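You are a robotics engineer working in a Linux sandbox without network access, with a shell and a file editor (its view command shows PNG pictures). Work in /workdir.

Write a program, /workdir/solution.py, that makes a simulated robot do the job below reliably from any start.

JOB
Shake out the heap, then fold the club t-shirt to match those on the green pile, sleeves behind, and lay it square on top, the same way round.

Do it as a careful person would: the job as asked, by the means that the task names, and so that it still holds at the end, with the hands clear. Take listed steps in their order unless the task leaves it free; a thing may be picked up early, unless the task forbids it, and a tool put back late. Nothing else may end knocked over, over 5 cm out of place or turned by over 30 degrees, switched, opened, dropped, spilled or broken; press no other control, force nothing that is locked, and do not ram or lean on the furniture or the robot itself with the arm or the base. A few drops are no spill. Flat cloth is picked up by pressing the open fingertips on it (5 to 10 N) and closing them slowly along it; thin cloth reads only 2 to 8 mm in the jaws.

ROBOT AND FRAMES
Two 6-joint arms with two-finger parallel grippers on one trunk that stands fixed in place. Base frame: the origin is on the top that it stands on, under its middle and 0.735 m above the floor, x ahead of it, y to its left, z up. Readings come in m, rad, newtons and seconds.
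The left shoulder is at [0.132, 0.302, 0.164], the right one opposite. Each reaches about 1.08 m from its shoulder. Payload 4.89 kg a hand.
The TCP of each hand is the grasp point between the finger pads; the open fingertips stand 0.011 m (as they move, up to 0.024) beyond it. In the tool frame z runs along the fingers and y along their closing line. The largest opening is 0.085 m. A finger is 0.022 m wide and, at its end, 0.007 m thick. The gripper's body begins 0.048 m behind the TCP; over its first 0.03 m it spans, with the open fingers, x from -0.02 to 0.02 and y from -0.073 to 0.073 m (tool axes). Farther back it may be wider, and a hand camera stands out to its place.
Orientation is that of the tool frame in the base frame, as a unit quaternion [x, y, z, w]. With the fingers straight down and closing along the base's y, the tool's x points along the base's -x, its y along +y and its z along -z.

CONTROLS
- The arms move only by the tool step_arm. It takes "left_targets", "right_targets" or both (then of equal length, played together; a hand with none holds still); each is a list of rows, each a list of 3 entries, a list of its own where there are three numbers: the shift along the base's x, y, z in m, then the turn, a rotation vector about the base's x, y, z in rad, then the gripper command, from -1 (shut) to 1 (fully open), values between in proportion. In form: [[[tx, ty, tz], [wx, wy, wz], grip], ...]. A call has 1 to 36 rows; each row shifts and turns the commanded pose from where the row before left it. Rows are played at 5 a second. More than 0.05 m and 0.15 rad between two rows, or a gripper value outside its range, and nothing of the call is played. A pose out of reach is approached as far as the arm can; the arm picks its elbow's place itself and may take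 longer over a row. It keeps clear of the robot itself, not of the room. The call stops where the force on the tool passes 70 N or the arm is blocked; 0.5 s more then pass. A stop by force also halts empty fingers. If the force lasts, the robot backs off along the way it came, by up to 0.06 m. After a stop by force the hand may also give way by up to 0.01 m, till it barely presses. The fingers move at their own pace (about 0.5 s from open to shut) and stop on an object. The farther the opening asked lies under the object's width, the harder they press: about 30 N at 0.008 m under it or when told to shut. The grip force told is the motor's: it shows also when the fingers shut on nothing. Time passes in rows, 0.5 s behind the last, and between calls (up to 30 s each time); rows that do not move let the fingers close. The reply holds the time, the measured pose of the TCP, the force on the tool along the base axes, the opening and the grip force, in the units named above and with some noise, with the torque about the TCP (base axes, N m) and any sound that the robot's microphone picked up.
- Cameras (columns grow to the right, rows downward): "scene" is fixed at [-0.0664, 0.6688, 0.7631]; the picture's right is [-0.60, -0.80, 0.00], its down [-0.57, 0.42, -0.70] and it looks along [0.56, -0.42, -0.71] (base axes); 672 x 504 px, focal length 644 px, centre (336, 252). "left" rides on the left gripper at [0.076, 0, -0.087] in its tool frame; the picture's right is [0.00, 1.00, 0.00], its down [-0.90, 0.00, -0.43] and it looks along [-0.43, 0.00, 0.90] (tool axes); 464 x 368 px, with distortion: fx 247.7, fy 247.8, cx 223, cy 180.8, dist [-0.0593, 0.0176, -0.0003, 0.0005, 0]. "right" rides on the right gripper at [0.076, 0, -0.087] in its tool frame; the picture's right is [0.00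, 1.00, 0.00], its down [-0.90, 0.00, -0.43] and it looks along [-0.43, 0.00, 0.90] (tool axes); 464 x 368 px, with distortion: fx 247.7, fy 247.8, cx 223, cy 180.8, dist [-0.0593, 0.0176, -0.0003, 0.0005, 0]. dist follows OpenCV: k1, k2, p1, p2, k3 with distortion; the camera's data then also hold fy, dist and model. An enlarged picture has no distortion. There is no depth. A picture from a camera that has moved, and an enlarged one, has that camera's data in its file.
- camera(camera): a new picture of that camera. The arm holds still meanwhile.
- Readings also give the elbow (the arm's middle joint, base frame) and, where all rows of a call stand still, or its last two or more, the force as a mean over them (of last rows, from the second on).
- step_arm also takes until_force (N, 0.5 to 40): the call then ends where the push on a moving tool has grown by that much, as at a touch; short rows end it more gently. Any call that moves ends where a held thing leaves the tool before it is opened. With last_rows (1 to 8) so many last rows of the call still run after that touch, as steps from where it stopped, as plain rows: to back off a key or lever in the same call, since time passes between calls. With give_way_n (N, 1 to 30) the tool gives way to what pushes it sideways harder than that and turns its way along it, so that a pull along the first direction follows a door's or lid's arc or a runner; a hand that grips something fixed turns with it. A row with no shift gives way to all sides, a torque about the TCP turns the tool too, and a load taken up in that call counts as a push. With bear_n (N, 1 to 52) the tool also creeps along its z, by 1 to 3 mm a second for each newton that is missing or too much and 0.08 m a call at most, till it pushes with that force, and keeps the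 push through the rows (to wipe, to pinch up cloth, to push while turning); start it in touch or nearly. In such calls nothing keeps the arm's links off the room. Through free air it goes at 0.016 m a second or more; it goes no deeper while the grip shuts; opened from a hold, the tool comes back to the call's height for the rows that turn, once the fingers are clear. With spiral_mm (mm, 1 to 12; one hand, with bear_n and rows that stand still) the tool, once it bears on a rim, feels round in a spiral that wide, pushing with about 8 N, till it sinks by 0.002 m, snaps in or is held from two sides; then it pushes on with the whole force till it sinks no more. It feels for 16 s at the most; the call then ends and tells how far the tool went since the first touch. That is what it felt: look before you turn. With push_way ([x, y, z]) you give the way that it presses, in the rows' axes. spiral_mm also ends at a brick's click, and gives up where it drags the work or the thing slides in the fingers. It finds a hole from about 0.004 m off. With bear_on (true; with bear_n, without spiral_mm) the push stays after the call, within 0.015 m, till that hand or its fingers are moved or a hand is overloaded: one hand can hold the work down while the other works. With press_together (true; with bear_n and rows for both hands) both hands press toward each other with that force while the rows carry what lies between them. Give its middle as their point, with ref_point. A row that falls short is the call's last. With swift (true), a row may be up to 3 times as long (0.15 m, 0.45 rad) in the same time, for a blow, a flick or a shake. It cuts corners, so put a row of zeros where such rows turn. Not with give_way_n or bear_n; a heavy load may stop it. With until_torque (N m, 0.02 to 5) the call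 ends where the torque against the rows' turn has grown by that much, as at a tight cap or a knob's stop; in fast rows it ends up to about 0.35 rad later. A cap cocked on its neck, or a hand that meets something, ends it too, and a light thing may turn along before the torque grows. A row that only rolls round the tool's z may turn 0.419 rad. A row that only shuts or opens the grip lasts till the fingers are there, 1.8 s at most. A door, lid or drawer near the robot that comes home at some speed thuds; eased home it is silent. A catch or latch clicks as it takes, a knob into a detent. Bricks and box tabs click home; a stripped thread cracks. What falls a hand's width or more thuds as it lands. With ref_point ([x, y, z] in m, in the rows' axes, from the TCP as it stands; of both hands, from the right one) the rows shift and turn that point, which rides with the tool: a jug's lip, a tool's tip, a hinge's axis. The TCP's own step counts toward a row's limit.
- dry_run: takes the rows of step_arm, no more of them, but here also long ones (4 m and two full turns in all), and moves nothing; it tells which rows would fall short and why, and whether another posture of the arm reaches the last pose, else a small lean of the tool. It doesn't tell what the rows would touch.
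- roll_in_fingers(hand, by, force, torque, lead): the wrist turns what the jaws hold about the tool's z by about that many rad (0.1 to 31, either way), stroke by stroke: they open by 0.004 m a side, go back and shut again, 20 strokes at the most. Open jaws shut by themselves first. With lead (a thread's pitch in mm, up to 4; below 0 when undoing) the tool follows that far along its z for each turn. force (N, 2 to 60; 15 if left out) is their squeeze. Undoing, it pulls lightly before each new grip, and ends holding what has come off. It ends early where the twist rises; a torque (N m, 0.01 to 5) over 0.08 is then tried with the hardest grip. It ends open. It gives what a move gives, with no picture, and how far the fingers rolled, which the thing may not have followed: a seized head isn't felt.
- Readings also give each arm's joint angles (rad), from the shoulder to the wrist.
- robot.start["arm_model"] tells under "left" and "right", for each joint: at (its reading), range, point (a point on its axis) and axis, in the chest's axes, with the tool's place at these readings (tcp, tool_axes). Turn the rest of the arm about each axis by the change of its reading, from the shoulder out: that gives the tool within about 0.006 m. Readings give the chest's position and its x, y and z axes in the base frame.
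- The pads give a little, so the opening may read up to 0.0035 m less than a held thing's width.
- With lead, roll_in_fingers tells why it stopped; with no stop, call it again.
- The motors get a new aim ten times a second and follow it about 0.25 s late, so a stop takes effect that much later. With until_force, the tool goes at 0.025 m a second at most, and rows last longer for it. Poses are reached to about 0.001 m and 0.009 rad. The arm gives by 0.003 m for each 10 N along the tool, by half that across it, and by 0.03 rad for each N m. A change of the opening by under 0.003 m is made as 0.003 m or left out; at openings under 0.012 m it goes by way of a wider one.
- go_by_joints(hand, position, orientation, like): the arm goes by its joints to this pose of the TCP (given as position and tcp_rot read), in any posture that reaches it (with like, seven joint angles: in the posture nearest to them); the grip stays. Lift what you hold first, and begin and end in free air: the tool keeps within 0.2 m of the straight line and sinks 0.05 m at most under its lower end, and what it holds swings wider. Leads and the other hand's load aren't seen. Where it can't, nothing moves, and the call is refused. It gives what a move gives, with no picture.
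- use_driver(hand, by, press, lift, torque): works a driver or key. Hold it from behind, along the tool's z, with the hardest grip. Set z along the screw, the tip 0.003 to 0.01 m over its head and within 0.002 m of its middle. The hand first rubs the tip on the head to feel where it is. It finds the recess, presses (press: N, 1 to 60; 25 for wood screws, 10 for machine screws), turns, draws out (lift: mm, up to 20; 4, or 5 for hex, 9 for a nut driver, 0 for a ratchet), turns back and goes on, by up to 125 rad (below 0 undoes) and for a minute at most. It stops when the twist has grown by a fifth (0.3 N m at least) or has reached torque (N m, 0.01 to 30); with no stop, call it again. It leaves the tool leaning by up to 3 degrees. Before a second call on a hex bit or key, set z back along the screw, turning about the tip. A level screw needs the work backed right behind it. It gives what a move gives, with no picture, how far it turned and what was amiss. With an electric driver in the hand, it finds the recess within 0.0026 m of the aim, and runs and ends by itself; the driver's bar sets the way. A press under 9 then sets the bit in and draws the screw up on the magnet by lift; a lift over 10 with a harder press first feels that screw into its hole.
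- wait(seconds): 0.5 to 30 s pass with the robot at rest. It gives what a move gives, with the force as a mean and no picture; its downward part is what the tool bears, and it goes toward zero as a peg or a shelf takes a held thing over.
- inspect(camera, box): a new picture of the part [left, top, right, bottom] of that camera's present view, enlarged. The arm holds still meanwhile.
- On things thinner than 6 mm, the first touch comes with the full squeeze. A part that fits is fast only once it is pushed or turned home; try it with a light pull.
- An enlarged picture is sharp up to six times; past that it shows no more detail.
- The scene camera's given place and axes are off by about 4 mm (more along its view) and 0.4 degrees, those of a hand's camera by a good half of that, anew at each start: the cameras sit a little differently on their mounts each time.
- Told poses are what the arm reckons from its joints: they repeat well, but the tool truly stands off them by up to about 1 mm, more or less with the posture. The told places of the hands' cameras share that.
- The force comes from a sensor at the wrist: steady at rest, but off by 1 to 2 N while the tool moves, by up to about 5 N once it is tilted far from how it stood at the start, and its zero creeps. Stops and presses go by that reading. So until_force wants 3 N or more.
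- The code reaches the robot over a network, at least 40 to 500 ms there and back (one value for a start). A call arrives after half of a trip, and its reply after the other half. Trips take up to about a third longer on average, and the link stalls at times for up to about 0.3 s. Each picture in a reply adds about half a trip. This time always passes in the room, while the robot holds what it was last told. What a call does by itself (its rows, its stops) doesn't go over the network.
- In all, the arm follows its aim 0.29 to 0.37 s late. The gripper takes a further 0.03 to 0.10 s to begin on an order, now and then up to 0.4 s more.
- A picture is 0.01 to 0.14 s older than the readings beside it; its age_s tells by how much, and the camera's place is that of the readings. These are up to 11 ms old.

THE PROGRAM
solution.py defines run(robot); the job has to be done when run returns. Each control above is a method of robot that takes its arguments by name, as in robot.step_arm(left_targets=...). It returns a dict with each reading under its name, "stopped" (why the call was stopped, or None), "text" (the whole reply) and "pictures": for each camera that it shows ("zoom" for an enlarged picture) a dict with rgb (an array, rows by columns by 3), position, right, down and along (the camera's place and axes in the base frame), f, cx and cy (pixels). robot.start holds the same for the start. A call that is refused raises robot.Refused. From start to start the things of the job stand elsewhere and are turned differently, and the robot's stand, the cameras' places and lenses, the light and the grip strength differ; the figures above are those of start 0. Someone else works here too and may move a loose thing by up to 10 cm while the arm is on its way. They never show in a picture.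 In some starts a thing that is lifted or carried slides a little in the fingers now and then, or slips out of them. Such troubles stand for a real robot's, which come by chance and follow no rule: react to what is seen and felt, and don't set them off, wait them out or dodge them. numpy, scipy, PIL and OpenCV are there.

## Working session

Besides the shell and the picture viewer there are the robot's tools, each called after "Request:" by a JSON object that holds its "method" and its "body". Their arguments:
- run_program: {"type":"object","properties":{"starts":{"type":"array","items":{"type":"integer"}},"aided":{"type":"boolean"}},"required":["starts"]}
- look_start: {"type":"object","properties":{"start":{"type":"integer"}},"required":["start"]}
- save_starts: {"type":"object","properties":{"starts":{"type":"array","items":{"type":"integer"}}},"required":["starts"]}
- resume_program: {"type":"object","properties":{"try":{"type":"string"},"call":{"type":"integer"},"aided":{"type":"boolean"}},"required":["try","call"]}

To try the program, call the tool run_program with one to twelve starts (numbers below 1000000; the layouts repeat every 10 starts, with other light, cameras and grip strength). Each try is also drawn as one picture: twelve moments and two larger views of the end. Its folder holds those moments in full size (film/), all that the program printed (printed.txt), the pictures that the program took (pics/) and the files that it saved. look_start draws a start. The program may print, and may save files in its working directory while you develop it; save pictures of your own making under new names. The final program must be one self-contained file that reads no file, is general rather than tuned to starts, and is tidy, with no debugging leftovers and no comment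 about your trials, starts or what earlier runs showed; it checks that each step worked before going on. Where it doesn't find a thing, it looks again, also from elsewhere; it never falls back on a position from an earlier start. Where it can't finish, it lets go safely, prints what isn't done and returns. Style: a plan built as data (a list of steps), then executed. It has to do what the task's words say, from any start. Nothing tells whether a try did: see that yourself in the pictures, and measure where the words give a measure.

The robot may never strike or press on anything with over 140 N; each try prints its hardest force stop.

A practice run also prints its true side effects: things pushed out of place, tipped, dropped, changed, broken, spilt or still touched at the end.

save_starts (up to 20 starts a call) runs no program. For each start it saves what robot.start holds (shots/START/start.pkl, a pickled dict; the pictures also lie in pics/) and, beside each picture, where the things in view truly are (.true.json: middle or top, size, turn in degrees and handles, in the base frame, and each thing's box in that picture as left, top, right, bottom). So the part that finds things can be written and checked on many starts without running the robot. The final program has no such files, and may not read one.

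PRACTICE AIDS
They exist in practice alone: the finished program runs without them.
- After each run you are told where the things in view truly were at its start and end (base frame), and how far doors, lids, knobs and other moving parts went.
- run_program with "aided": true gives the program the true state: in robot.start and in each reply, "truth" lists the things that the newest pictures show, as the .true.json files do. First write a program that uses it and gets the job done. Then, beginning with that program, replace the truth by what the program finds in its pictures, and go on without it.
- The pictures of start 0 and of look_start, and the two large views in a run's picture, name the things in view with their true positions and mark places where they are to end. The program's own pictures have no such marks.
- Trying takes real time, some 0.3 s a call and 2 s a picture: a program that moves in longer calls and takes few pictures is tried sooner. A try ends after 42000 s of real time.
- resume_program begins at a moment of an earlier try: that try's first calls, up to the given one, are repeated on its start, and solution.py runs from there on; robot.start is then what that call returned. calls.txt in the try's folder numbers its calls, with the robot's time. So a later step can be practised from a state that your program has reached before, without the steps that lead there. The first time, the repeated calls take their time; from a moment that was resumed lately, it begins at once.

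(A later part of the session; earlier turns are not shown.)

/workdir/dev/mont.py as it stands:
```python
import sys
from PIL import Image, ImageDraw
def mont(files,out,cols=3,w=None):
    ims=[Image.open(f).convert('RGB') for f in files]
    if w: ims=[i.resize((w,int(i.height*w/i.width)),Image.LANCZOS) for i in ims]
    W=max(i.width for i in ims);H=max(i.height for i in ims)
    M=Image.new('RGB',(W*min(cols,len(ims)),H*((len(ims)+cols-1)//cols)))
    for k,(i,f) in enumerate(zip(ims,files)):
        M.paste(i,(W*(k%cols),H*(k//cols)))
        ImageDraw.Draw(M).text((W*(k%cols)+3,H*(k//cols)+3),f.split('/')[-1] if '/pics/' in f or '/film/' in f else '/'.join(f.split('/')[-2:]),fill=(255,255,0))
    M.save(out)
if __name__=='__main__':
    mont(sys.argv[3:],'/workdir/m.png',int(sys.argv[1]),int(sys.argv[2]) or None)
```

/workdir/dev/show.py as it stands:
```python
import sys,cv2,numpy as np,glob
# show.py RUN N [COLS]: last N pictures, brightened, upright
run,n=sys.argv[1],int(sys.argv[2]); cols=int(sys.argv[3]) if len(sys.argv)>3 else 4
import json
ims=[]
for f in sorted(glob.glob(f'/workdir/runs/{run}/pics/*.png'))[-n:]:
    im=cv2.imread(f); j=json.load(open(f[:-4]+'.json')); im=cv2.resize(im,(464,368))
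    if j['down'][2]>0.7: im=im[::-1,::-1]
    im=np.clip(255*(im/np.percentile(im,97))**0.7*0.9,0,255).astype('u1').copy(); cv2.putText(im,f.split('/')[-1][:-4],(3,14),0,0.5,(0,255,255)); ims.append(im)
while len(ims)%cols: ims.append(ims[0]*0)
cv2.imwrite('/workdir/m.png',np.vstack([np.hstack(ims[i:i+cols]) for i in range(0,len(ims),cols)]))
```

```bash
cd /workdir && grep -v 'pic left' runs/022_start0/log.txt | cut -c1-200; python3 dev/show.py 022_start0 6 3
```

```text
[c1 2s 233.9] move  r:[.414,-.37,.386][0,34,0] F[1.0,-1.1,-.5] o.0848
[c2 5s 236.4] move  l:[.359,.5,.38][10,20,0] F[1.0,-.4,.5] o.084
[c3 8s 238.7] move  l:[.141,.72,.3][10,25,0] F[.8,.1,.8] o.084
   pile [([0.057, 0.632, 0.031], 92.0)]
[c5 12s 241.9] behind  l:[-.096,.638,.033][2,-13,-1] F[-.5,-.3,.5] o.084
[c6 24s 246.7] push  l:[.203,.701,.012][5,0,0] F[.2,-.3,1.1] o.084
[c7 27s 248.4] off  l:[.182,.698,.112][5,-2,0] F[.2,-.4,-.4] o.084
[c8 30s 250.9] move  l:[.448,.72,.305][0,34,0] F[.6,.0,.9] o.084
   pile [([0.337, 0.704, 0.031], 99.0), ([0.328, 0.693, 0.01], 97.0)]
[c10 34s 255.0] behind  l:[.315,.839,.031][-81,0,0] F[-.3,.0,1.0] o.084
[c11 56s 262.9] push  l:[.344,.269,.012][-90,0,0] F[.5,-.1,1.9] o.084
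[c12 58s 264.6] off  l:[.344,.289,.111][-90,0,0] F[-.2,-.5,-.1] o.084
[c13 62s 268.1] move  l:[.46,.17,.305][0,34,0] F[1.1,.4,.1] o.084
   pile [([0.353, 0.152, 0.031], 95.0)]
[c15 67s 272.3] behind  l:[.365,.014,.034][-85,1,-10] F[.4,.4,1.2] o.084
[c16 91s 280.4] push  l:[.344,.522,.013][-90,0,-10] F[.0,-1.2,.3] o.084
[c17 93s 282.1] off  l:[.345,.502,.113][-90,0,-10] F[.7,.2,.8] o.084
[c18 97s 285.4] move  l:[.459,.662,.305][0,34,0] F[1.8,.2,-.2] o.084
   pile [([0.346, 0.634, 0.031], 87.0)]
[c20 100s 288.0] behind  l:[.5,.625,.035][-3,20,-1] F[.7,-1.2,.5] o.084
[c21 112s 292.8] push  l:[.192,.636,.015][2,19,0] F[2.3,-.8,.9] o.084
[c22 115s 294.5] off  l:[.213,.637,.114][2,20,0] F[.3,.0,.2] o.084
[c23 117s 296.5] move  l:[.14,.721,.3][10,25,0] F[1.4,-.1,1.3] o.084
   pile [([0.067, 0.626, 0.031], 95.0)]
```

View /workdir/m.png

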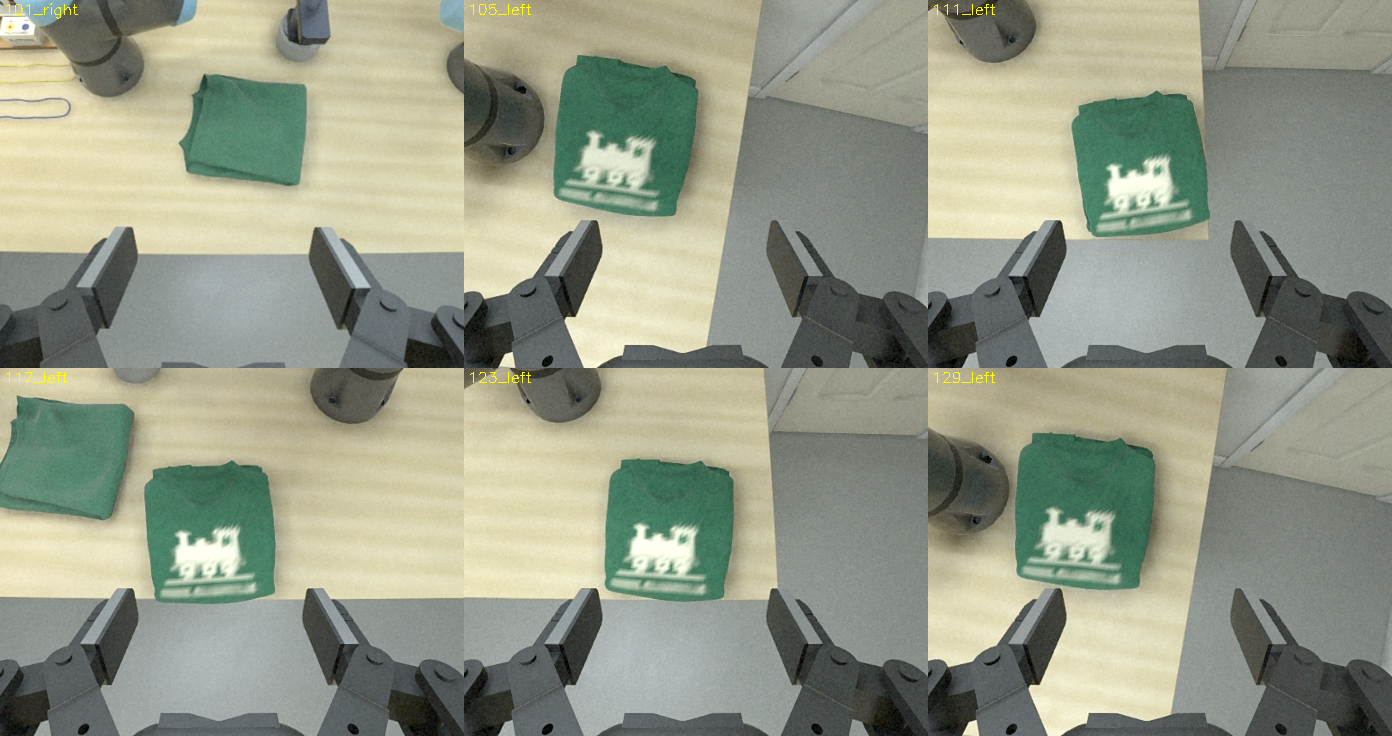

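```bash
cd /workdir
ls runs | tr '\n' ' '; ls runs/011_start*/top_* runs/009_start*/top_* runs/008_start*/top_* | tr '\n' ' '; cat dev/tops.py dev/vis.py dev/lib.py dev/prim.py | head -220
```

```text
002_start1 003_start7 004_start7 005_start7 006_start0 006_start1 006_start10 006_start11 006_start2 006_start3 006_start4 006_start5 006_start6 006_start7 006_start8 006_start9 007_start0 007_start1 007_start3 007_start5 007_start8 007_start9 008_start0 008_start1 008_start3 008_start4 008_start5 008_start8 009_start0 009_start1 009_start3 009_start4 009_start5 009_start8 010_start0 010_start17 011_start0 011_start1 011_start3 011_start4 011_start5 011_start8 012_start0 013_start0 014_start0 015_start0 016_start0 017_start0 018_start0 019_start0 020_start0 021_start0 022_start0 runs/009_start0/top_045_diag.pkl runs/009_start0/top_055_flat.pkl runs/009_start0/top_065_flat.pkl runs/009_start1/top_033_diag.pkl runs/009_start1/top_043_flat.pkl runs/009_start1/top_053_flat.pkl runs/009_start1/top_061_side.pkl runs/009_start1/top_069_side.pkl runs/009_start1/top_078_half.pkl runs/009_start3/top_039_diag.pkl runs/009_start3/top_049_flat.pkl runs/009_start4/top_023_diag.pkl runs/009_start4/top_033_flat.pkl runs/009_start5/top_023_diag.pkl runs/009_start5/top_033_flat.pkl runs/009_start5/top_043_flat.pkl runs/009_start8/top_023_diag.pkl runs/009_start8/top_033_flat.pkl runs/009_start8/top_043_flat.pkl runs/011_start0/top_023_diag.pkl runs/011_start0/top_036_flat.pkl runs/011_start0/top_049_flat.pkl runs/011_start1/top_023_diag.pkl runs/011_start1/top_036_flat.pkl runs/011_start1/top_049_flat.pkl runs/011_start1/top_057_side.pkl runs/011_start1/top_065_side.pkl runs/011_start1/top_074_half.pkl runs/011_start3/top_023_diag.pkl runs/011_start3/top_036_flat.pkl runs/011_start3/top_049_flat.pkl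 runs/011_start3/top_057_side.pkl runs/011_start3/top_065_side.pkl runs/011_start3/top_074_half.pkl runs/011_start4/top_030_diag.pkl runs/011_start4/top_043_flat.pkl runs/011_start5/top_023_diag.pkl runs/011_start5/top_036_flat.pkl runs/011_start5/top_049_flat.pkl runs/011_start5/top_057_side.pkl runs/011_start5/top_065_side.pkl runs/011_start5/top_074_half.pkl runs/011_start8/top_030_diag.pkl import sys,glob,pickle; sys.path.insert(0,'/workdir/dev')
from lib import *
def comp(P,x0=-0.15,x1=0.53,y0=-0.42,y1=0.42,res=0.002):
    out=[]
    for p in P:
        p=dict(p); rgb=p['rgb'].copy(); v,u=np.mgrid[:368,:464]
        fing=(v>214)&((u<140)|(u>300))|(v>335); rgb[fing]=0; p['rgb']=rgb; out.append(ortho(p,x0,x1,y0,y1,res,0.003))
    n=out[0].shape[1]; left=np.arange(n)[None,:]>n/2; ok=[cv2.erode((o.max(2)>0).astype('u1'),np.ones((3,3),'u1'))>0 for o in out]
    use0=ok[0]&(left|~ok[1]); return np.where(use0[...,None],out[0],out[1])
if __name__=='__main__':
    res=float(sys.argv[1]); cols=int(sys.argv[2]); ims=[]
    for f in sys.argv[3:]:
        P,t=pickle.load(open(f,'rb')); im=comp(P,res=res)[...,::-1].copy()
        im=np.clip(im*(150/np.median(im[...,1][im[...,1]>0])),0,255).astype('u1')
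        for i,c in enumerate((t['own_corners']+[t['neck']]) if t else []):
            u=(int((c[1]+.42)/res),int((c[0]+.15)/res)); cv2.circle(im,u,2,(0,0,255),-1); cv2.putText(im,str(i),u,0,0.4,(0,255,255))
        cv2.putText(im,f.split('/')[-2]+' '+f.split('/')[-1][4:-4],(3,12),0,0.45,(255,0,0)); ims.append(im)
    while len(ims)%cols: ims.append(ims[0]*0)
    cv2.imwrite('/workdir/m.png',np.vstack([np.hstack(ims[i:i+cols]) for i in range(0,len(ims),cols)]))
from lib import *
from scipy import ndimage as ndi
def green(rgb):
    a=cv2.GaussianBlur(rgb.astype('f4'),(0,0),0.8); r,g,b=a[...,0],a[...,1],a[...,2]
    return ((g-r)>0.12*(g+r)+2.0)&((g-b)>0.02*(g+b))
def blobs(m,minpx=60):
    m=cv2.morphologyEx(m.astype('u1'),cv2.MORPH_OPEN,np.ones((2,2),'u1'))
    lab,n=ndi.label(cv2.morphologyEx(m,cv2.MORPH_CLOSE,np.ones((3,3),'u1')))
    out=[ndi.binary_fill_holes(lab==i+1) for i in range(n) if (lab==i+1).sum()>minpx]
    return sorted(out,key=lambda b:-b.sum())
def outline(pic,b,z=0.005):
    c=max(cv2.findContours(b.astype('u1'),cv2.RETR_EXTERNAL,cv2.CHAIN_APPROX_NONE)[0],key=len)[:,0].astype(float)
    return on_plane(pic,c,z)[:,:2]
def tips(o,rad=0.035):
    lo=o.min(0)-0.06; res=0.002
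    m=np.zeros(tuple(((o.max(0)+0.06-lo)/res).astype(int)),'u1')
    cv2.fillPoly(m,[np.round((o-lo)/res).astype('i4')[:,::-1].copy()],1)
    P=np.argwhere(m)*res+lo; c=P.mean(0); out=[]
    for p in o:
        near=P[np.linalg.norm(P-p,axis=1)<rad]
        share=len(near)*res*res/(np.pi*rad*rad); d=p-near.mean(0)
        out.append((share,np.linalg.norm(p-c),p,d/np.linalg.norm(d)))
    out.sort(key=lambda t:t[0]-2*t[1]); keep=[]
    for t in out:
        if all(np.linalg.norm(t[2]-k[2])>0.05 for k in keep): keep.append(t)
    return keep,c
if __name__=='__main__':
    ims=[]
    for s in range(12):
        p=load(f'/workdir/runs/006_start{s}/pics/002_left.png'); m=green(p['rgb'])
        bs=blobs(m); im=p['rgb'].copy(); im[m]=(im[m]*0.5+[120,0,120]).astype('u1')
        b=min(bs,key=lambda b:np.linalg.norm(outline(p,b).mean(0)-[0.3,0.45]))
        T,c=tips(outline(p,b,0.01))
        print(s,r3(c),[(round(t[0],2),round(t[1],3),r3(t[2])) for t in T[:3]],r3(T[0][3]))
        for k,t in enumerate(T[:3]):
            uv=project(p,np.r_[t[2],0.01])[0]; cv2.circle(im,tuple(uv.astype(int)),6-2*k,(255,0,0),1)
        ims.append(im)
    cv2.imwrite('/workdir/m.png',cv2.resize(np.vstack([np.hstack(ims[i:i+4]) for i in (0,4,8)])[...,::-1],None,fx=0.7,fy=0.7,interpolation=cv2.INTER_AREA))
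import numpy as np, time, pickle, os, cv2, json
from scipy.spatial.transform import Rotation as Rot
DOWN = Rot.from_quat([0,1,0,0])
HANDS=('left','right')
def orient(yaw=0, tilt=0, roll=0):
    """tilt>0: fingers lean back toward -x (before yaw); roll: about tool z"""
    return Rot.from_euler('z', yaw, degrees=True)*Rot.from_euler('y', tilt, degrees=True)*DOWN*Rot.from_euler('z',roll,degrees=True)
def frame(z,x):
    z=np.array(z,float); z/=np.linalg.norm(z); x=np.array(x,float); x-=z*(x@z); x/=np.linalg.norm(x)
    return Rot.from_matrix(np.c_[x,np.cross(z,x),z])
def project(pic,P):
    d=np.asarray(P,float)-pic['position']
    z=d@pic['along']; x=d@pic['right']/z; y=d@pic['down']/z
    if 'dist' in pic:
        k1,k2,p1,p2,k3=pic['dist']; r=x*x+y*y; s=1+k1*r+k2*r*r+k3*r**3
        x,y=x*s+2*p1*x*y+p2*(r+2*x*x), y*s+p1*(r+2*y*y)+2*p2*x*y
    return np.stack([pic['cx']+pic['f']*x, pic['cy']+pic.get('fy',pic['f'])*y],-1), z
def rays(pic,uv):
    uv=np.asarray(uv,float)
    x0=(uv[...,0]-pic['cx'])/pic['f']; y0=(uv[...,1]-pic['cy'])/pic.get('fy',pic['f']); x,y=x0,y0
    if 'dist' in pic:
        k1,k2,p1,p2,k3=pic['dist']
        for _ in range(8):
            r=x*x+y*y; s=1+k1*r+k2*r*r+k3*r**3
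            x,y=(x0-2*p1*x*y-p2*(r+2*x*x))/s,(y0-p1*(r+2*y*y)-2*p2*x*y)/s
    d=x[...,None]*pic['right']+y[...,None]*pic['down']+pic['along']
    return d/np.linalg.norm(d,axis=-1,keepdims=True)
def on_plane(pic,uv,z=0):
    d=rays(pic,uv); return pic['position']+d*((z-pic['position'][2])/d[...,2])[...,None]
def ortho(pic,x0=-0.3,x1=0.55,y0=-0.6,y1=0.9,res=0.002,z=0):
    X,Y=np.meshgrid(np.arange(x0,x1,res),np.arange(y0,y1,res),indexing='ij')
    uv,d=project(pic,np.stack([X,Y,np.full_like(X,z)],-1)); uv[d<0.02]=-10
    return cv2.remap(pic['rgb'],uv[...,0].astype('f4'),uv[...,1].astype('f4'),cv2.INTER_LINEAR)
def load(png):
    p={k:(np.array(v) if isinstance(v,list) else v) for k,v in json.load(open(png[:-4]+'.json')).items()}
    p['rgb']=cv2.imread(png)[...,::-1].copy(); return p
def r3(a): return np.round(np.asarray(a,float),3).tolist()
class Count:
    def __init__(s,r): s.raw=r; s.n=0; s.start=r.start
    def __getattr__(s,k):
        f=getattr(s.raw,k)
        def g(**kw):
            s.n+=1; return f(**kw)
        return g
class Bot:
    def __init__(s, robot):
        s.r=robot=Count(robot); st=robot.start
        if 'left_position' not in st: st=robot.wait(seconds=0.5)
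        s.p={};s.R={}; s.sync(st,HANDS)
        s.g={h:(1 if st[h+'_opening']>0.07 else -1) for h in HANDS}
        s.t0=time.time()
    def sync(s,r,hands):
        s.last=r; s.truth=r.get('truth')
        for h in hands:
            s.p[h]=np.array(r[h+'_position']); s.R[h]=Rot.from_quat(r[h+'_tcp_rot'])
    def say(s,tag,hands):
        r=s.last
        log(f"[c{s.r.n} {time.time()-s.t0:.0f}s {r['time_s']}] {tag}", 'STOP '+str(r['stopped'])[:90] if r['stopped'] else '', *[f"{h[0]}:{r3(r[h+'_position'])} F{r[h+'_contact_force']} o{r[h+'_opening']}".replace(', ',',').replace('0.','.') for h in hands])
    def rows(s,tag='rows',opts=None,**rows):
        kw={h+'_targets':[[list(map(float,a)),list(map(float,b)),float(np.clip(g,-1,1))] for a,b,g in v] for h,v in rows.items()}
        r=s.r.step_arm(**kw,**(opts or {})); s.sync(r,rows); 
        for h,v in rows.items(): s.g[h]=v[-1][2]
        s.say(tag,rows); return r
    def path(s,step=0.045,rstep=0.14,opts=None,tag='move',**ways):
        """ways: hand -> list of (p,R[,grip])"""
        rows={h:[] for h in ways}; cur={h:(s.p[h],s.R[h],s.g[h]) for h in ways}
        for k in range(len(next(iter(ways.values())))):
            n=1; nxt={}
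            for h,w in ways.items():
                g=w[k]; p=cur[h][0] if g[0] is None else np.array(g[0],float); R=cur[h][1] if len(g)<2 or g[1] is None else g[1]
                nxt[h]=(p,R,g[2] if len(g)>2 else cur[h][2])
                n=max(n,int(np.ceil(np.linalg.norm(p-cur[h][0])/step)),int(np.ceil((R*cur[h][1].inv()).magnitude()/rstep)))
            for h in ways:
                for i in range(n):
                    rows[h].append(((nxt[h][0]-cur[h][0])/n,(nxt[h][1]*cur[h][1].inv()).as_rotvec()/n,cur[h][2]+(nxt[h][2]-cur[h][2])*(i+1)/n))
            cur=nxt
        N=len(next(iter(rows.values())))
        for i in range(0,N,36):
            r=s.rows(tag,opts,**{h:v[i:i+36] for h,v in rows.items()})
            if r['stopped']: break
        for h in ways:
            e=np.linalg.norm(s.p[h]-cur[h][0]); a=(s.R[h]*cur[h][1].inv()).magnitude()
            if e>0.005 or a>0.05: log('   SHORT',h,round(e,3),round(a,3))
        return r
    def move(s,step=0.045,rstep=0.14,opts=None,tag='move',**goals):
        return s.path(step,rstep,opts,tag,**{h:[g] for h,g in goals.items()})
    def grip(s,n=1,opts=None,**g):
        return s.rows('grip',opts,**{h:[((0,0,0),(0,0,0),s.g[h]+(v-s.g[h])*(i+1)/n) for i in range(n)] for h,v in g.items()})
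    def pic(s,cam):
        r=s.r.camera(camera=cam); s.truth=r.get('truth'); s.tell('pic '+cam); return r['pictures'][cam]
    def zoom(s,cam,box):
        r=s.r.inspect(camera=cam,box=[int(v) for v in box]); return r['pictures']['zoom']
    def tell(s,tag=''):
        t=s.shirt()
        log('   ',tag,*([str(t.get(k)).replace(', ',',').replace('0.','.') for k in ('own_corners','neck','lies_open')] if t else []))
    def shirt(s):
        for t in s.truth or []:
            if 'club' in t['name']: return t

BASE={'left':np.array([0.06,0.42]),'right':np.array([0.06,-0.42])}
SIDE={'left':1,'right':-1}
OTHER={'left':'right','right':'left'}
def heading(h,p):
    d=np.asarray(p,float)[:2]-BASE[h]
    return np.degrees(np.arctan2(d[1],d[0])+SIDE[h]*np.arcsin(min(1,0.133/np.linalg.norm(d))))
def natural(h,p,tilt=0,roll=0):
    return orient(heading(h,p),-tilt,roll)
def cam_pose(c,yaw,pitch):
    """camera at c looking toward azimuth yaw, pitch degrees up from straight down"""
    R=orient(yaw,-(pitch-25.5)); return np.array(c,float)-R.apply([0.076,0,-0.087]),R
def ext(o):
    return 0.024-0.0572+np.sqrt(0.0572**2-(o/2-0.005)**2)
def gcmd(o): return float(np.clip(o/0.085*2-1,-1,1))
def unit(v): v=np.asarray(v,float); return v/np.linalg.norm(v)
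def tri(ps,ds):
    A=sum(np.eye(3)-np.outer(d,d) for d in ds); bb=sum((np.eye(3)-np.outer(d,d))@p for p,d in zip(ps,ds))
    x=np.linalg.solve(A,bb); return x,max(np.linalg.norm(np.cross(x-p,d)) for p,d in zip(ps,ds))
LOG=None
def log(*a):
    global LOG
    if LOG is None: LOG=open('log.txt','a')
    print(*a,file=LOG,flush=True)
def start_no():
    import re
    return int(os.environ.get('START') or re.search(r'start(\d+)',os.getcwd()).group(1))
from vis import *
Z3=np.zeros(3); UP=np.array([0,0,1.])
W,L,SPAN,VS=0.355,0.48,0.52,0.40
def wrap(a,period=360): return (a+period/2)%period-period/2
def ang(v): return np.degrees(np.arctan2(v[1],v[0]))
def dirv(a): return np.array([np.cos(np.radians(a)),np.sin(np.radians(a))])
def leaning(h,p,yaw,lean=(0,0)):
    """yawed vertical tool whose wrist leans by the vector lean (degrees); leans off its own base when near"""
    d=np.asarray(p,float)[:2]-BASE[h]; r=np.linalg.norm(d); lean=np.array(lean,float); d=d/r
    need=(0.25-r)*260-lean@d
    if need>0: lean=lean+need*d
    return Rot.from_rotvec(np.radians([-lean[1],lean[0],0]))*orient(yaw)
def jaw_yaw(h,p,close_deg,prefer=None):
    n=heading(h,p) if prefer is None else prefer
    return n+wrap(close_deg-90-n,180)
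def pinch(b,force=7,n=5,shift=None,z=0.003,**op):
    b.move(step=0.04,tag='down',**{h:([*b.p[h][:2],ext(o)+z+0.003],) for h,o in op.items()})
    sh=shift or {}
    b.rows('press',dict(bear_n=force),**{h:[(Z3,Z3,gcmd(o))]*3+[(np.r_[sh.get(h,(0,0)),0]/n,Z3,gcmd(o*(1-(i+1)/n))) for i in range(n)] for h,o in op.items()})
HOLD=np.array([0.35,0.24,0.80])
def hang_pose(h):
    p=HOLD*[1,SIDE[h],1]; return p,natural(h,p,38)
def view_pose(h,z=0.36):
    q=HOLD*[1,-SIDE[h],0]+[0,0,z]; R=orient(heading(h,q)-18*SIDE[h],-70)
    return q-0.2*R.apply(UP),R
def shake(b,hands,amp=(0,0,-0.12),n=2,k=1,rest=1):
    a=np.array(amp,float)
    b.rows('shake',dict(swift=True),**{h:([(a,Z3,-1)]*k+[(Z3,Z3,-1)]*rest+[(-a,Z3,-1)]*k+[(Z3,Z3,-1)]*rest)*n for h in hands})
def lowest(pic,top):
    m=green(pic['rgb']); v,u=np.mgrid[:m.shape[0],:m.shape[1]]
    d=rays(pic,np.stack([u,v],-1)); c=pic['position']; n=unit(np.r_[(top-c)[:2],0])
    P=c+d*(((top-c)@n)/np.maximum(d@n,1e-3))[...,None]
    off=np.linalg.norm((P-top)[...,:2],axis=-1)
    bs=blobs(m&(off<0.15)&(P[...,2]>0.0))
    if not bs: return None
    bl=max(bs,key=lambda k:(k&(off<0.08)).sum())
    z=np.where(bl,P[...,2],9); sel=z<z.min()+0.008
    q=P[sel].mean(0); q[2]=z.min(); return q,c,unit(q-c)ls: cannot access 'runs/008_start*/top_*': No such file or directory
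```

```bash
cd /workdir && python3 dev/tops.py 0.0025 4 runs/009_start*/top_*diag.pkl runs/011_start*/top_*diag.pkl; cp m.png m1.png; python3 dev/tops.py 0.003 6 runs/009_start*/top_*flat.pkl runs/011_start*/top_*flat.pkl; for s in 0 1 3 4 5 8; do for r in 009 011; do echo $r $s $(grep -E '^(D|w) ' runs/${r}_start$s/log.txt | tr '\n' ' '); done; done
```

```text
009 0 D 0.457 D 0.492 D 0.507 D 0.496 D 0.49 w 0.52
011 0 D 0.463 D 0.522 w 0.589 w 0.407 w 0.407
009 1 D 0.47 D 0.507 D 0.492 D 0.524 w 0.556
011 1 D 0.474 D 0.504 w 0.54 w 0.398 w 0.401
009 3 D 0.467 D 0.474 D 0.456 D 0.454 D 0.445 w 0.476
011 3 D 0.469 D 0.534 w 0.589 w 0.408 w 0.407
009 4 D 0.43 D 0.524 w 0.556
011 4 D 0.438 D 0.461 w 0.5 D 0.5 w 0.534 w 0.373
009 5 D 0.465 D 0.519 w 0.551
011 5 D 0.474 D 0.533 w 0.587 w 0.38 w 0.407
009 8 D 0.469 D 0.536 w 0.567
011 8 D 0.474 D 0.499 w 0.524 D 0.514 w 0.532
```

View /workdir/m1.png

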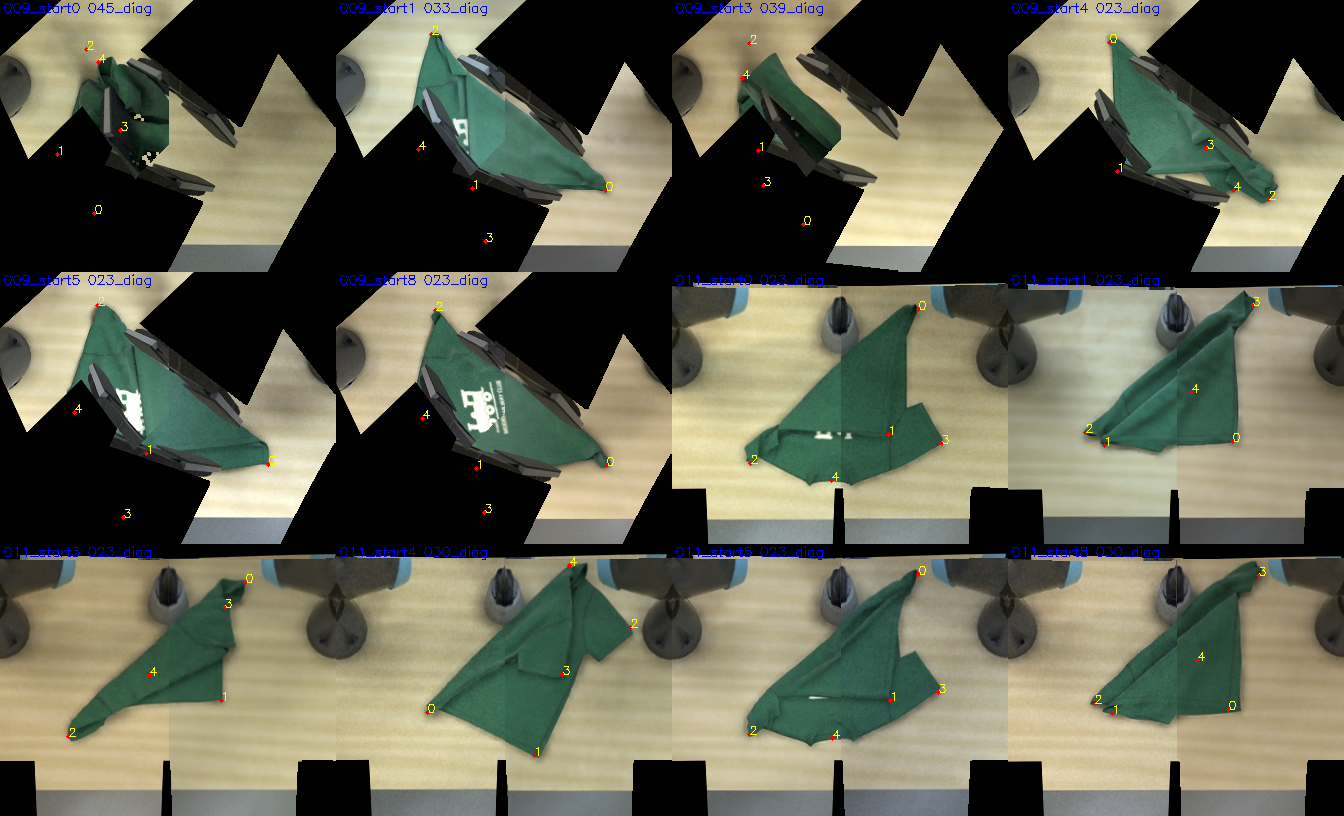

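View /workdir/m.png

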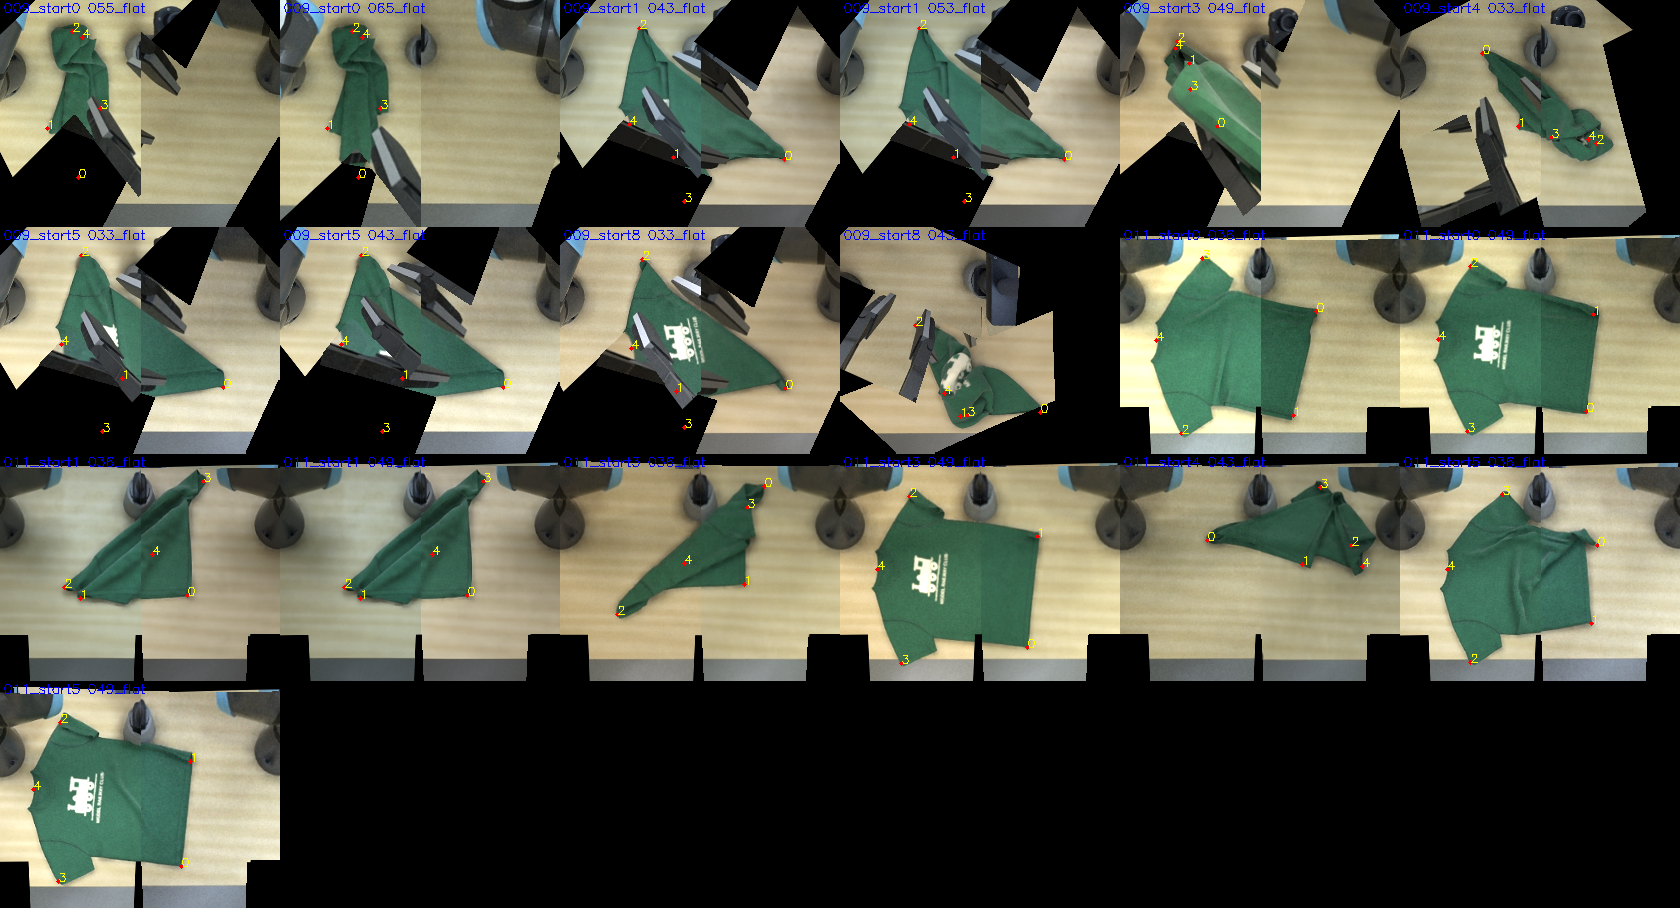

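```bash
cd /workdir && grep -h -o "STOP.*" runs/0*/log.txt runs/0*/printed.txt | cut -c1-110 | sed 's/row [0-9]*/row/' | sort | uniq -c | sort -rn | head -20; grep -B3 -A3 "left the tool" runs/00[789]*/log.txt runs/011*/log.txt runs/00[2-7]*/printed.txt | cut -c1-250 | head -40; echo; cat runs/011_start0/log.txt | cut -c1-210 | head -90
```

```text
      6 STOP stopped in row (right hand): the arm was blocked (upper arm on something outside); the c l:[.328,.252,.
      4 STOP stopped in row (right hand): the arm was blocked (upper arm on something outside); the c l:[.354,.242,.
      4 STOP stopped in row (left hand): the arm was blocked (upper arm on something outside); the commanded pose i
      3 STOP stopped in row (right hand): the arm was blocked (upper arm on something outside); the c l:[.355,.241,.
      2 STOP stopped in row (right hand): the arm was blocked; the commanded pose is now the measured one l: p[0.35
      2 STOP stopped in row (right hand): the arm was blocked (upper arm on something outside); the commanded pose 
      2 STOP stopped in row (right hand): the arm was blocked (upper arm on something outside); the c l:[.356,.241,.
      2 STOP stopped in row (right hand): the arm was blocked (upper arm on something outside); the c l:[.355,.242,.
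      2 STOP stopped in row (right hand): the arm was blocked (upper arm on something outside); the c l:[.346,.242,.
      2 STOP stopped in row (right hand): the arm was blocked (upper arm on something outside); the c l:[.343,.24,.1
      2 STOP stopped in row (right hand): the arm was blocked (upper arm on something outside); the c l:[.329,.252,.
      2 STOP stopped in row (right hand): the arm was blocked (upper arm on something outside); the c l:[.259,.098,.
      2 STOP stopped in row (left hand): the force on the tool changed by as much as was asked; the commanded pose n
      1 STOP stopped in row (right hand): the force on the tool passed its limit at 90 N (the reading l:[.311,-.05,.
      1 STOP stopped in row (right hand): the force on the tool passed its limit at 89 N (the reading l:[.292,-.064,
      1 STOP stopped in row (right hand): the force on the tool passed its limit at 85 N (the reading l:[.283,-.072,
      1 STOP stopped in row (right hand): the force on the tool passed its limit at 121 N (the readings are from aft
      1 STOP stopped in row (right hand): the force on the tool changed by as much as was asked; the l:[.331,.301,.
      1 STOP stopped in row (right hand): the force on the tool changed by as much as was asked; the commanded pose 
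      1 STOP stopped in row (right hand): the force on the tool changed by as much as was asked; the  l:[.331,.268,.
runs/007_start3/log.txt-stops so far: 3
runs/007_start3/log.txt-stopped in row 3 (left hand): the arm was blocked; the commanded pose is now the measured one
runs/007_start3/log.txt-    pic left [[0.309, -0.117, 0.085], [0.275, -0.137, 0.261], [0.307, -0.139, 0.627], [0.318, -0.176, 0.129]] [0.401, -0.137, 0.393] 0.09
runs/007_start3/log.txt:[560s real, 48.2] move STOP stopped in row 17 (left hand): the held thing left the tool; the commanded pose is now the measured one l: p[0.317, -0.126, 0.081] F[0.5, -1.6, -0.6] o0.0011 ff30.6 j[0.9, 0.8, 0.0, 2.29, 4.3, 1.55,
runs/007_start3/log.txt-    taken [[0.311, -0.12, 0.081], [0.277, -0.142, 0.261], [0.307, -0.139, 0.627], [0.322, -0.176, 0.129]] [0.401, -0.134, 0.393] 0.09
runs/007_start3/log.txt-D 0.5437553953755311
runs/007_start3/log.txt-[602s real, 51.5] move  l: p[0.324, 0.092, 0.331] F[0.2, -1.4, -0.7] o0.0014 ff30.4 j[0.55, -0.45, 0.0, 2.12, 2.1, 1.54, -0.07] r: p[0.322, -0.225, 0.602] F[-0.3, 0.1, -0.6] o0.0036 ff5.5 j[0.16, -0.51, 0.0, 1.41, 1.33, 1.51, 

[c1 2s 3.5] move  l:[.33,.499,.35][0,25,0] F[.6,-.1,1.1] o.0853 r:[.35,.045,.428][68,-26,-65] F[-4.2,6.3,-1.7] o.0853
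    pic left [[.24,.516,.002],[.264,.437,.005],[.229,.392,.001],[.298,.558,.001]] [.354,.375,.009] .17 .088
[c3 8s 8.1] down  l:[.284,.569,.029][107,0,0] F[.6,-.5,.5] o.0616
[c4 46s 12.2] press  l:[.285,.57,.025][107,-1,0] F[1.0,-.3,7.0] o.0043
    pinched [[.24,.517,.002],[.264,.437,.005],[.229,.392,.001],[.291,.553,.001]] [.354,.375,.009] .17 .088
[c5 126s 18.3] move  l:[.42,.219,.828][-10,-51,9] F[-1.1,-.5,-1.9] o.0043
    hung [[.375,.182,.533],[.488,.218,.352],[.461,.217,.351],[.426,.218,.798]] [.362,.184,.559] .11 .843
    pic right [[.375,.184,.531],[.485,.228,.351],[.457,.225,.35],[.426,.218,.797]] [.362,.185,.558] .11 .842
[c7 148s 20.1] move  r:[.365,.126,.375][48,-47,-52] F[-4.2,7.2,-.9] o.0853
    pic right [[.373,.181,.532],[.475,.241,.35],[.449,.234,.35],[.426,.218,.797]] [.36,.181,.559] .11 .842
    tip [0.44, 0.211, 0.354] [0.423, 0.216, 0.349] [0.463, 0.264, 0.351] 0.0038
[c9 247s 28.2] take  r:[.462,.268,.368][48,-46,-52] F[-3.6,7.0,-1.3] o.0041
    taken [[.374,.188,.531],[.498,.281,.354],[.477,.281,.353],[.426,.218,.797]] [.368,.187,.556] .11 .842
D 0.463
[c10 374s 35.0] swap  l:[.349,-.046,.427][-68,-26,65] F[-1.0,.8,-1.9] o.0853 r:[.42,-.22,.831][150,-51,-9] F[-1.6,4.9,-2.3] o.0041
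    pic left [[.459,-.221,.287],[.409,-.299,.469],[.441,-.22,.82],[.368,-.205,.328]] [.356,-.274,.597] .08 .841
[c12 391s 36.9] move  l:[.371,-.125,.32][-48,-47,52] F[-1.1,.3,-1.5] o.0853
    pic left [[.459,-.206,.287],[.407,-.291,.466],[.441,-.22,.82],[.368,-.191,.328]] [.355,-.268,.596] .08 .84
    tip [0.446, -0.209, 0.299] [0.447, -0.201, 0.293] [0.449, -0.209, 0.296] 0.004
    doubtful tip
[c14 457s 44.5] take  l:[.454,-.208,.308][-48,-47,52] F[-1.5,.2,-1.5] o.0032
    taken [[.476,-.231,.287],[.416,-.299,.468],[.441,-.22,.82],[.405,-.213,.332]] [.362,-.271,.595] .08 .84
D 0.522
[c15 500s 48.9] move  l:[.331,.251,.58][-90,0,10] F[-.6,-1.2,.0] o.0032 r:[.331,-.251,.58][90,0,-10] F[-.7,.9,-.1] o.0041
[c16 531s 52.2] stretch STOP stopped in row 10 (right hand): the force on the tool changed by as much as was asked; the l:[.331,.301,.58][-90,0,10] F[.1,-3.4,.0] o.0032 r:[.33,-.3,.579][90,0,-10] F[-1.1,3.1,-.5
w 0.589
[c17 546s 54.2] move  l:[.329,.295,.58][-90,0,10] F[-.2,-1.9,.0] o.0032 r:[.33,-.295,.58][90,0,-10] F[-1.0,1.6,-.6] o.0041
[c18 568s 56.7] shake  l:[.329,.294,.581][-90,0,10] F[.1,-2.4,-.2] o.0032 r:[.33,-.295,.58][90,0,-10] F[-.4,1.8,-.2] o.0041
    shaken [[.33,.298,.543],[.335,.022,.359],[.331,-.297,.558],[.15,.089,.324]] [.259,-.16,.377] .3 .587
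[c19 635s 63.9] lay  l:[-.075,.211,.04][-48,0,0] F[1.3,-1.8,.9] o.0032 r:[.319,-.228,.04][132,0,0] F[.0,.5,-.5] o.0041
    laid [[-.081,.219,.003],[.249,.123,.012],[.323,-.232,.019],[.282,.254,.006]] [.363,-.019,.002] .57 .048
[c20 653s 66.4] letgo  l:[-.092,.229,.16][-48,-1,-1] F[.5,-1.0,.2] o.03 r:[.336,-.247,.16][132,0,0] F[.2,.4,-.7] o.03
[c21 656s 71.1] top  l:[.413,.17,.385][0,35,0] F[1.1,-.2,.8] o.0853 r:[.413,-.17,.385][0,34,0] F[.9,-1.6,-.2] o.0848
    pic left [[-.057,.196,.013],[.256,.12,.013],[.328,-.223,.012],[.279,.253,.006]] [.37,-.021,.002] .62 .028
    pic right [[-.057,.196,.013],[.256,.12,.013],[.328,-.223,.012],[.279,.253,.006]] [.37,-.021,.002] .62 .028
side left has hem 188
[c24 665s 78.6] down  l:[-.036,.186,.03][8,0,0] F[.4,-.4,1.3] o.0452 r:[.282,.232,.029][188,0,0] F[.1,.2,.8] o.0448
[c25 757s 86.7] press  l:[-.035,.184,.028][8,0,0] F[.8,-2.4,6.1] o.002 r:[.282,.232,.027][188,0,0] F[.3,-.4,6.5] o.0032
    pinched [[-.049,.188,.015],[.253,.135,.013],[.319,-.226,.014],[.283,.232,.001]] [.369,-.004,.002] .63 .028
[c26 830s 92.0] move  l:[.33,.171,.577][-90,0,10] F[-.4,-1.3,-.2] o.0015 r:[.329,-.17,.577][90,0,-10] F[.1,1.2,-1.0] o.0032
    up [[.336,.184,.56],[.385,.227,.249],[.315,-.064,.055],[.33,-.167,.551]] [.309,-.198,.297] .14 .573
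[c27 845s 93.3] move  l:[.329,.169,.58][-90,0,10] F[.1,-.7,.1] o.0015 r:[.33,-.17,.58][90,0,-10] F[-.7,.7,-.1] o.0032
[c28 869s 96.3] stretch STOP stopped in row 8 (left hand): the force on the tool changed by as much as was asked; the c l:[.33,.209,.58][-90,0,10] F[-.2,-2.9,.2] o.0015 r:[.33,-.21,.58][90,0,-10] F[-1.1,3.4,-.5
w 0.407
[c29 879s 97.3] move  l:[.33,.203,.58][-90,0,10] F[-.1,-2.1,.2] o.0015 r:[.33,-.203,.58][90,0,-10] F[-.9,1.1,-.6] o.0032
[c30 902s 99.8] shake  l:[.33,.204,.58][-90,0,10] F[.2,-2.1,-.2] o.0015 r:[.33,-.204,.581][90,0,-10] F[-.4,2.0,-.7] o.0032
    pic scene [[.338,.216,.562],[.241,.235,.252],[.283,-.061,.074],[.331,-.2,.555]] [.308,-.197,.303] .21 .576
[c32 959s 106.9] lay  l:[.116,.154,.036][-112,0,0] F[-.1,-2.3,.2] o.0015 r:[-.033,-.226,.036][68,-4,8] F[1.8,1.1,.1] o.0032
    laid [[.129,.165,.019],[.411,.099,.011],[.471,-.236,.004],[-.031,-.23,.011]] [.194,-.31,.002] .9 .028
[c33 971s 109.3] letgo  l:[.096,.169,.156][-111,4,-5] F[.3,-.5,.3] o.0295 r:[-.057,-.233,.155][68,-4,8] F[.2,.3,-.9] o.03
[c34 974s 114.7] top  l:[.414,.169,.386][0,35,0] F[1.2,-.3,.7] o.0848 r:[.412,-.168,.385][0,35,0] F[.2,-1.8,.5] o.0853
    pic left [[.102,.17,.002],[.415,.1,.011],[.47,-.236,.004],[-.056,-.174,.012]] [.191,-.309,.002] .92 .02
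    pic right [[.102,.17,.002],[.415,.1,.011],[.47,-.236,.004],[-.056,-.174,.012]] [.191,-.309,.002] .92 .02
face down False
side left has hem 98
[c37 983s 120.7] down  l:[.399,.088,.03][-82,0,0] F[-.1,-.2,.4] o.0448 r:[.445,-.234,.03][98,0,0] F[.5,.4,-.1] o.0452
[c38 1020s 124.3] press  l:[.399,.088,.026][-82,0,0] F[.1,-.6,5.4] o.0041 r:[.445,-.234,.027][98,0,0] F[-1.0,-.2,5.4] o.0036
    pinched [[.115,.174,.002],[.4,.097,.002],[.447,-.241,.0],[-.045,-.184,.012]] [.21,-.308,.002] .92 .021
[c39 1066s 128.2] move  l:[.329,.17,.578][-90,0,10] F[.2,-.9,-.2] o.0041 r:[.329,-.17,.577][90,0,-10] F[-.6,.4,-.9] o.0032
    up [[.357,.244,.263],[.33,.174,.552],[.33,-.173,.551],[.321,-.049,.065]] [.283,-.191,.311] .14 .573
[c40 1079s 129.5] move  l:[.331,.17,.58][-90,0,10] F[-.3,.0,-.5] o.0041 r:[.331,-.17,.58][90,0,-10] F[-.5,.6,-.9] o.0032
[c41 1103s 132.3] stretch STOP stopped in row 8 (left hand): the force on the tool changed by as much as was asked; the c l:[.331,.209,.579][-90,0,10] F[.3,-3.5,-.2] o.0041 r:[.33,-.21,.58][90,0,-10] F[-.7,2.9,
w 0.407
[c42 1115s 133.4] move  l:[.33,.204,.581][-90,0,10] F[.4,-1.3,-.4] o.0041 r:[.331,-.203,.581][90,0,-10] F[-1.3,1.8,-.6] o.0032
[c43 1147s 135.8] shake  l:[.33,.204,.581][-90,0,10] F[-.2,-1.9,-.1] o.0041 r:[.33,-.203,.58][90,0,-10] F[.0,1.9,-.8] o.0032
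    pic scene [[.239,.263,.277],[.331,.208,.555],[.332,-.206,.553],[.262,-.039,.092]] [.275,-.189,.315] .21 .575
[c45 1250s 142.8] lay  l:[.116,.154,.036][-111,0,0] F[-1.1,-2.2,1.3] o.0041 r:[-.033,-.226,.036][68,-4,8] F[2.7,1.5,-.2] o.0032
    laid [[.397,.137,.01],[.12,.161,.011],[-.033,-.236,.011],[.465,-.216,.002]] [.192,-.305,.002] .91 .03
[c46 1282s 145.2] letgo  l:[.095,.169,.155][-111,5,-5] F[-.1,-1.0,1.0] o.03 r:[-.057,-.233,.155][68,-4,8] F[.9,.1,-1.1] o.0304
[c47 1312s 149.8] top  l:[.413,.171,.385][0,35,0] F[.7,-.2,.5] o.0853 r:[.414,-.17,.385][0,35,0] F[.2,-.9,-.3] o.0853
    pic left [[.404,.141,.011],[.113,.161,.016],[-.031,-.21,.008],[.464,-.217,.002]] [.189,-.304,.002] .93 .02
    pic right [[.404,.141,.011],[.113,.161,.016],[-.031,-.21,.008],[.464,-.217,.002]] [.189,-.304,.002] .93 .02
face down True
```

```bash
cd /workdir && python3 dev/mont.py 4 400 runs/006_start{0,1,2,3,4,5,6,7,8,9,10,11}/pics/002_left.png; ls runs/006_start0/pics runs/01[2-4]_start0/*.pkl runs/01*/pile*.pkl
```

```text
runs/011_start1/pile_076.pkl
runs/011_start1/pile_087.pkl
runs/011_start3/pile_076.pkl
runs/011_start3/pile_086.pkl
runs/011_start5/pile_076.pkl
runs/011_start5/pile_086.pkl
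runs/012_start0/top_012_near.pkl
runs/012_start0/top_020_far.pkl
runs/013_start0/pile_034.pkl
runs/013_start0/pile_034.pkl
runs/013_start0/top_010_near.pkl
runs/013_start0/top_017_far.pkl
runs/013_start0/top_025_half.pkl
runs/013_start0/top_032_turned.pkl
runs/014_start0/pile_034.pkl
runs/014_start0/pile_034.pkl
runs/014_start0/top_010_near.pkl
runs/014_start0/top_017_far.pkl
runs/014_start0/top_025_half.pkl
runs/014_start0/top_032_turned.pkl

runs/006_start0/pics:
000_left.json
000_left.png
000_right.json
000_right.png
000_scene.json
000_scene.png
002_left.json
002_left.png
003_right.json
003_right.png
005_left.json
005_left.png
```

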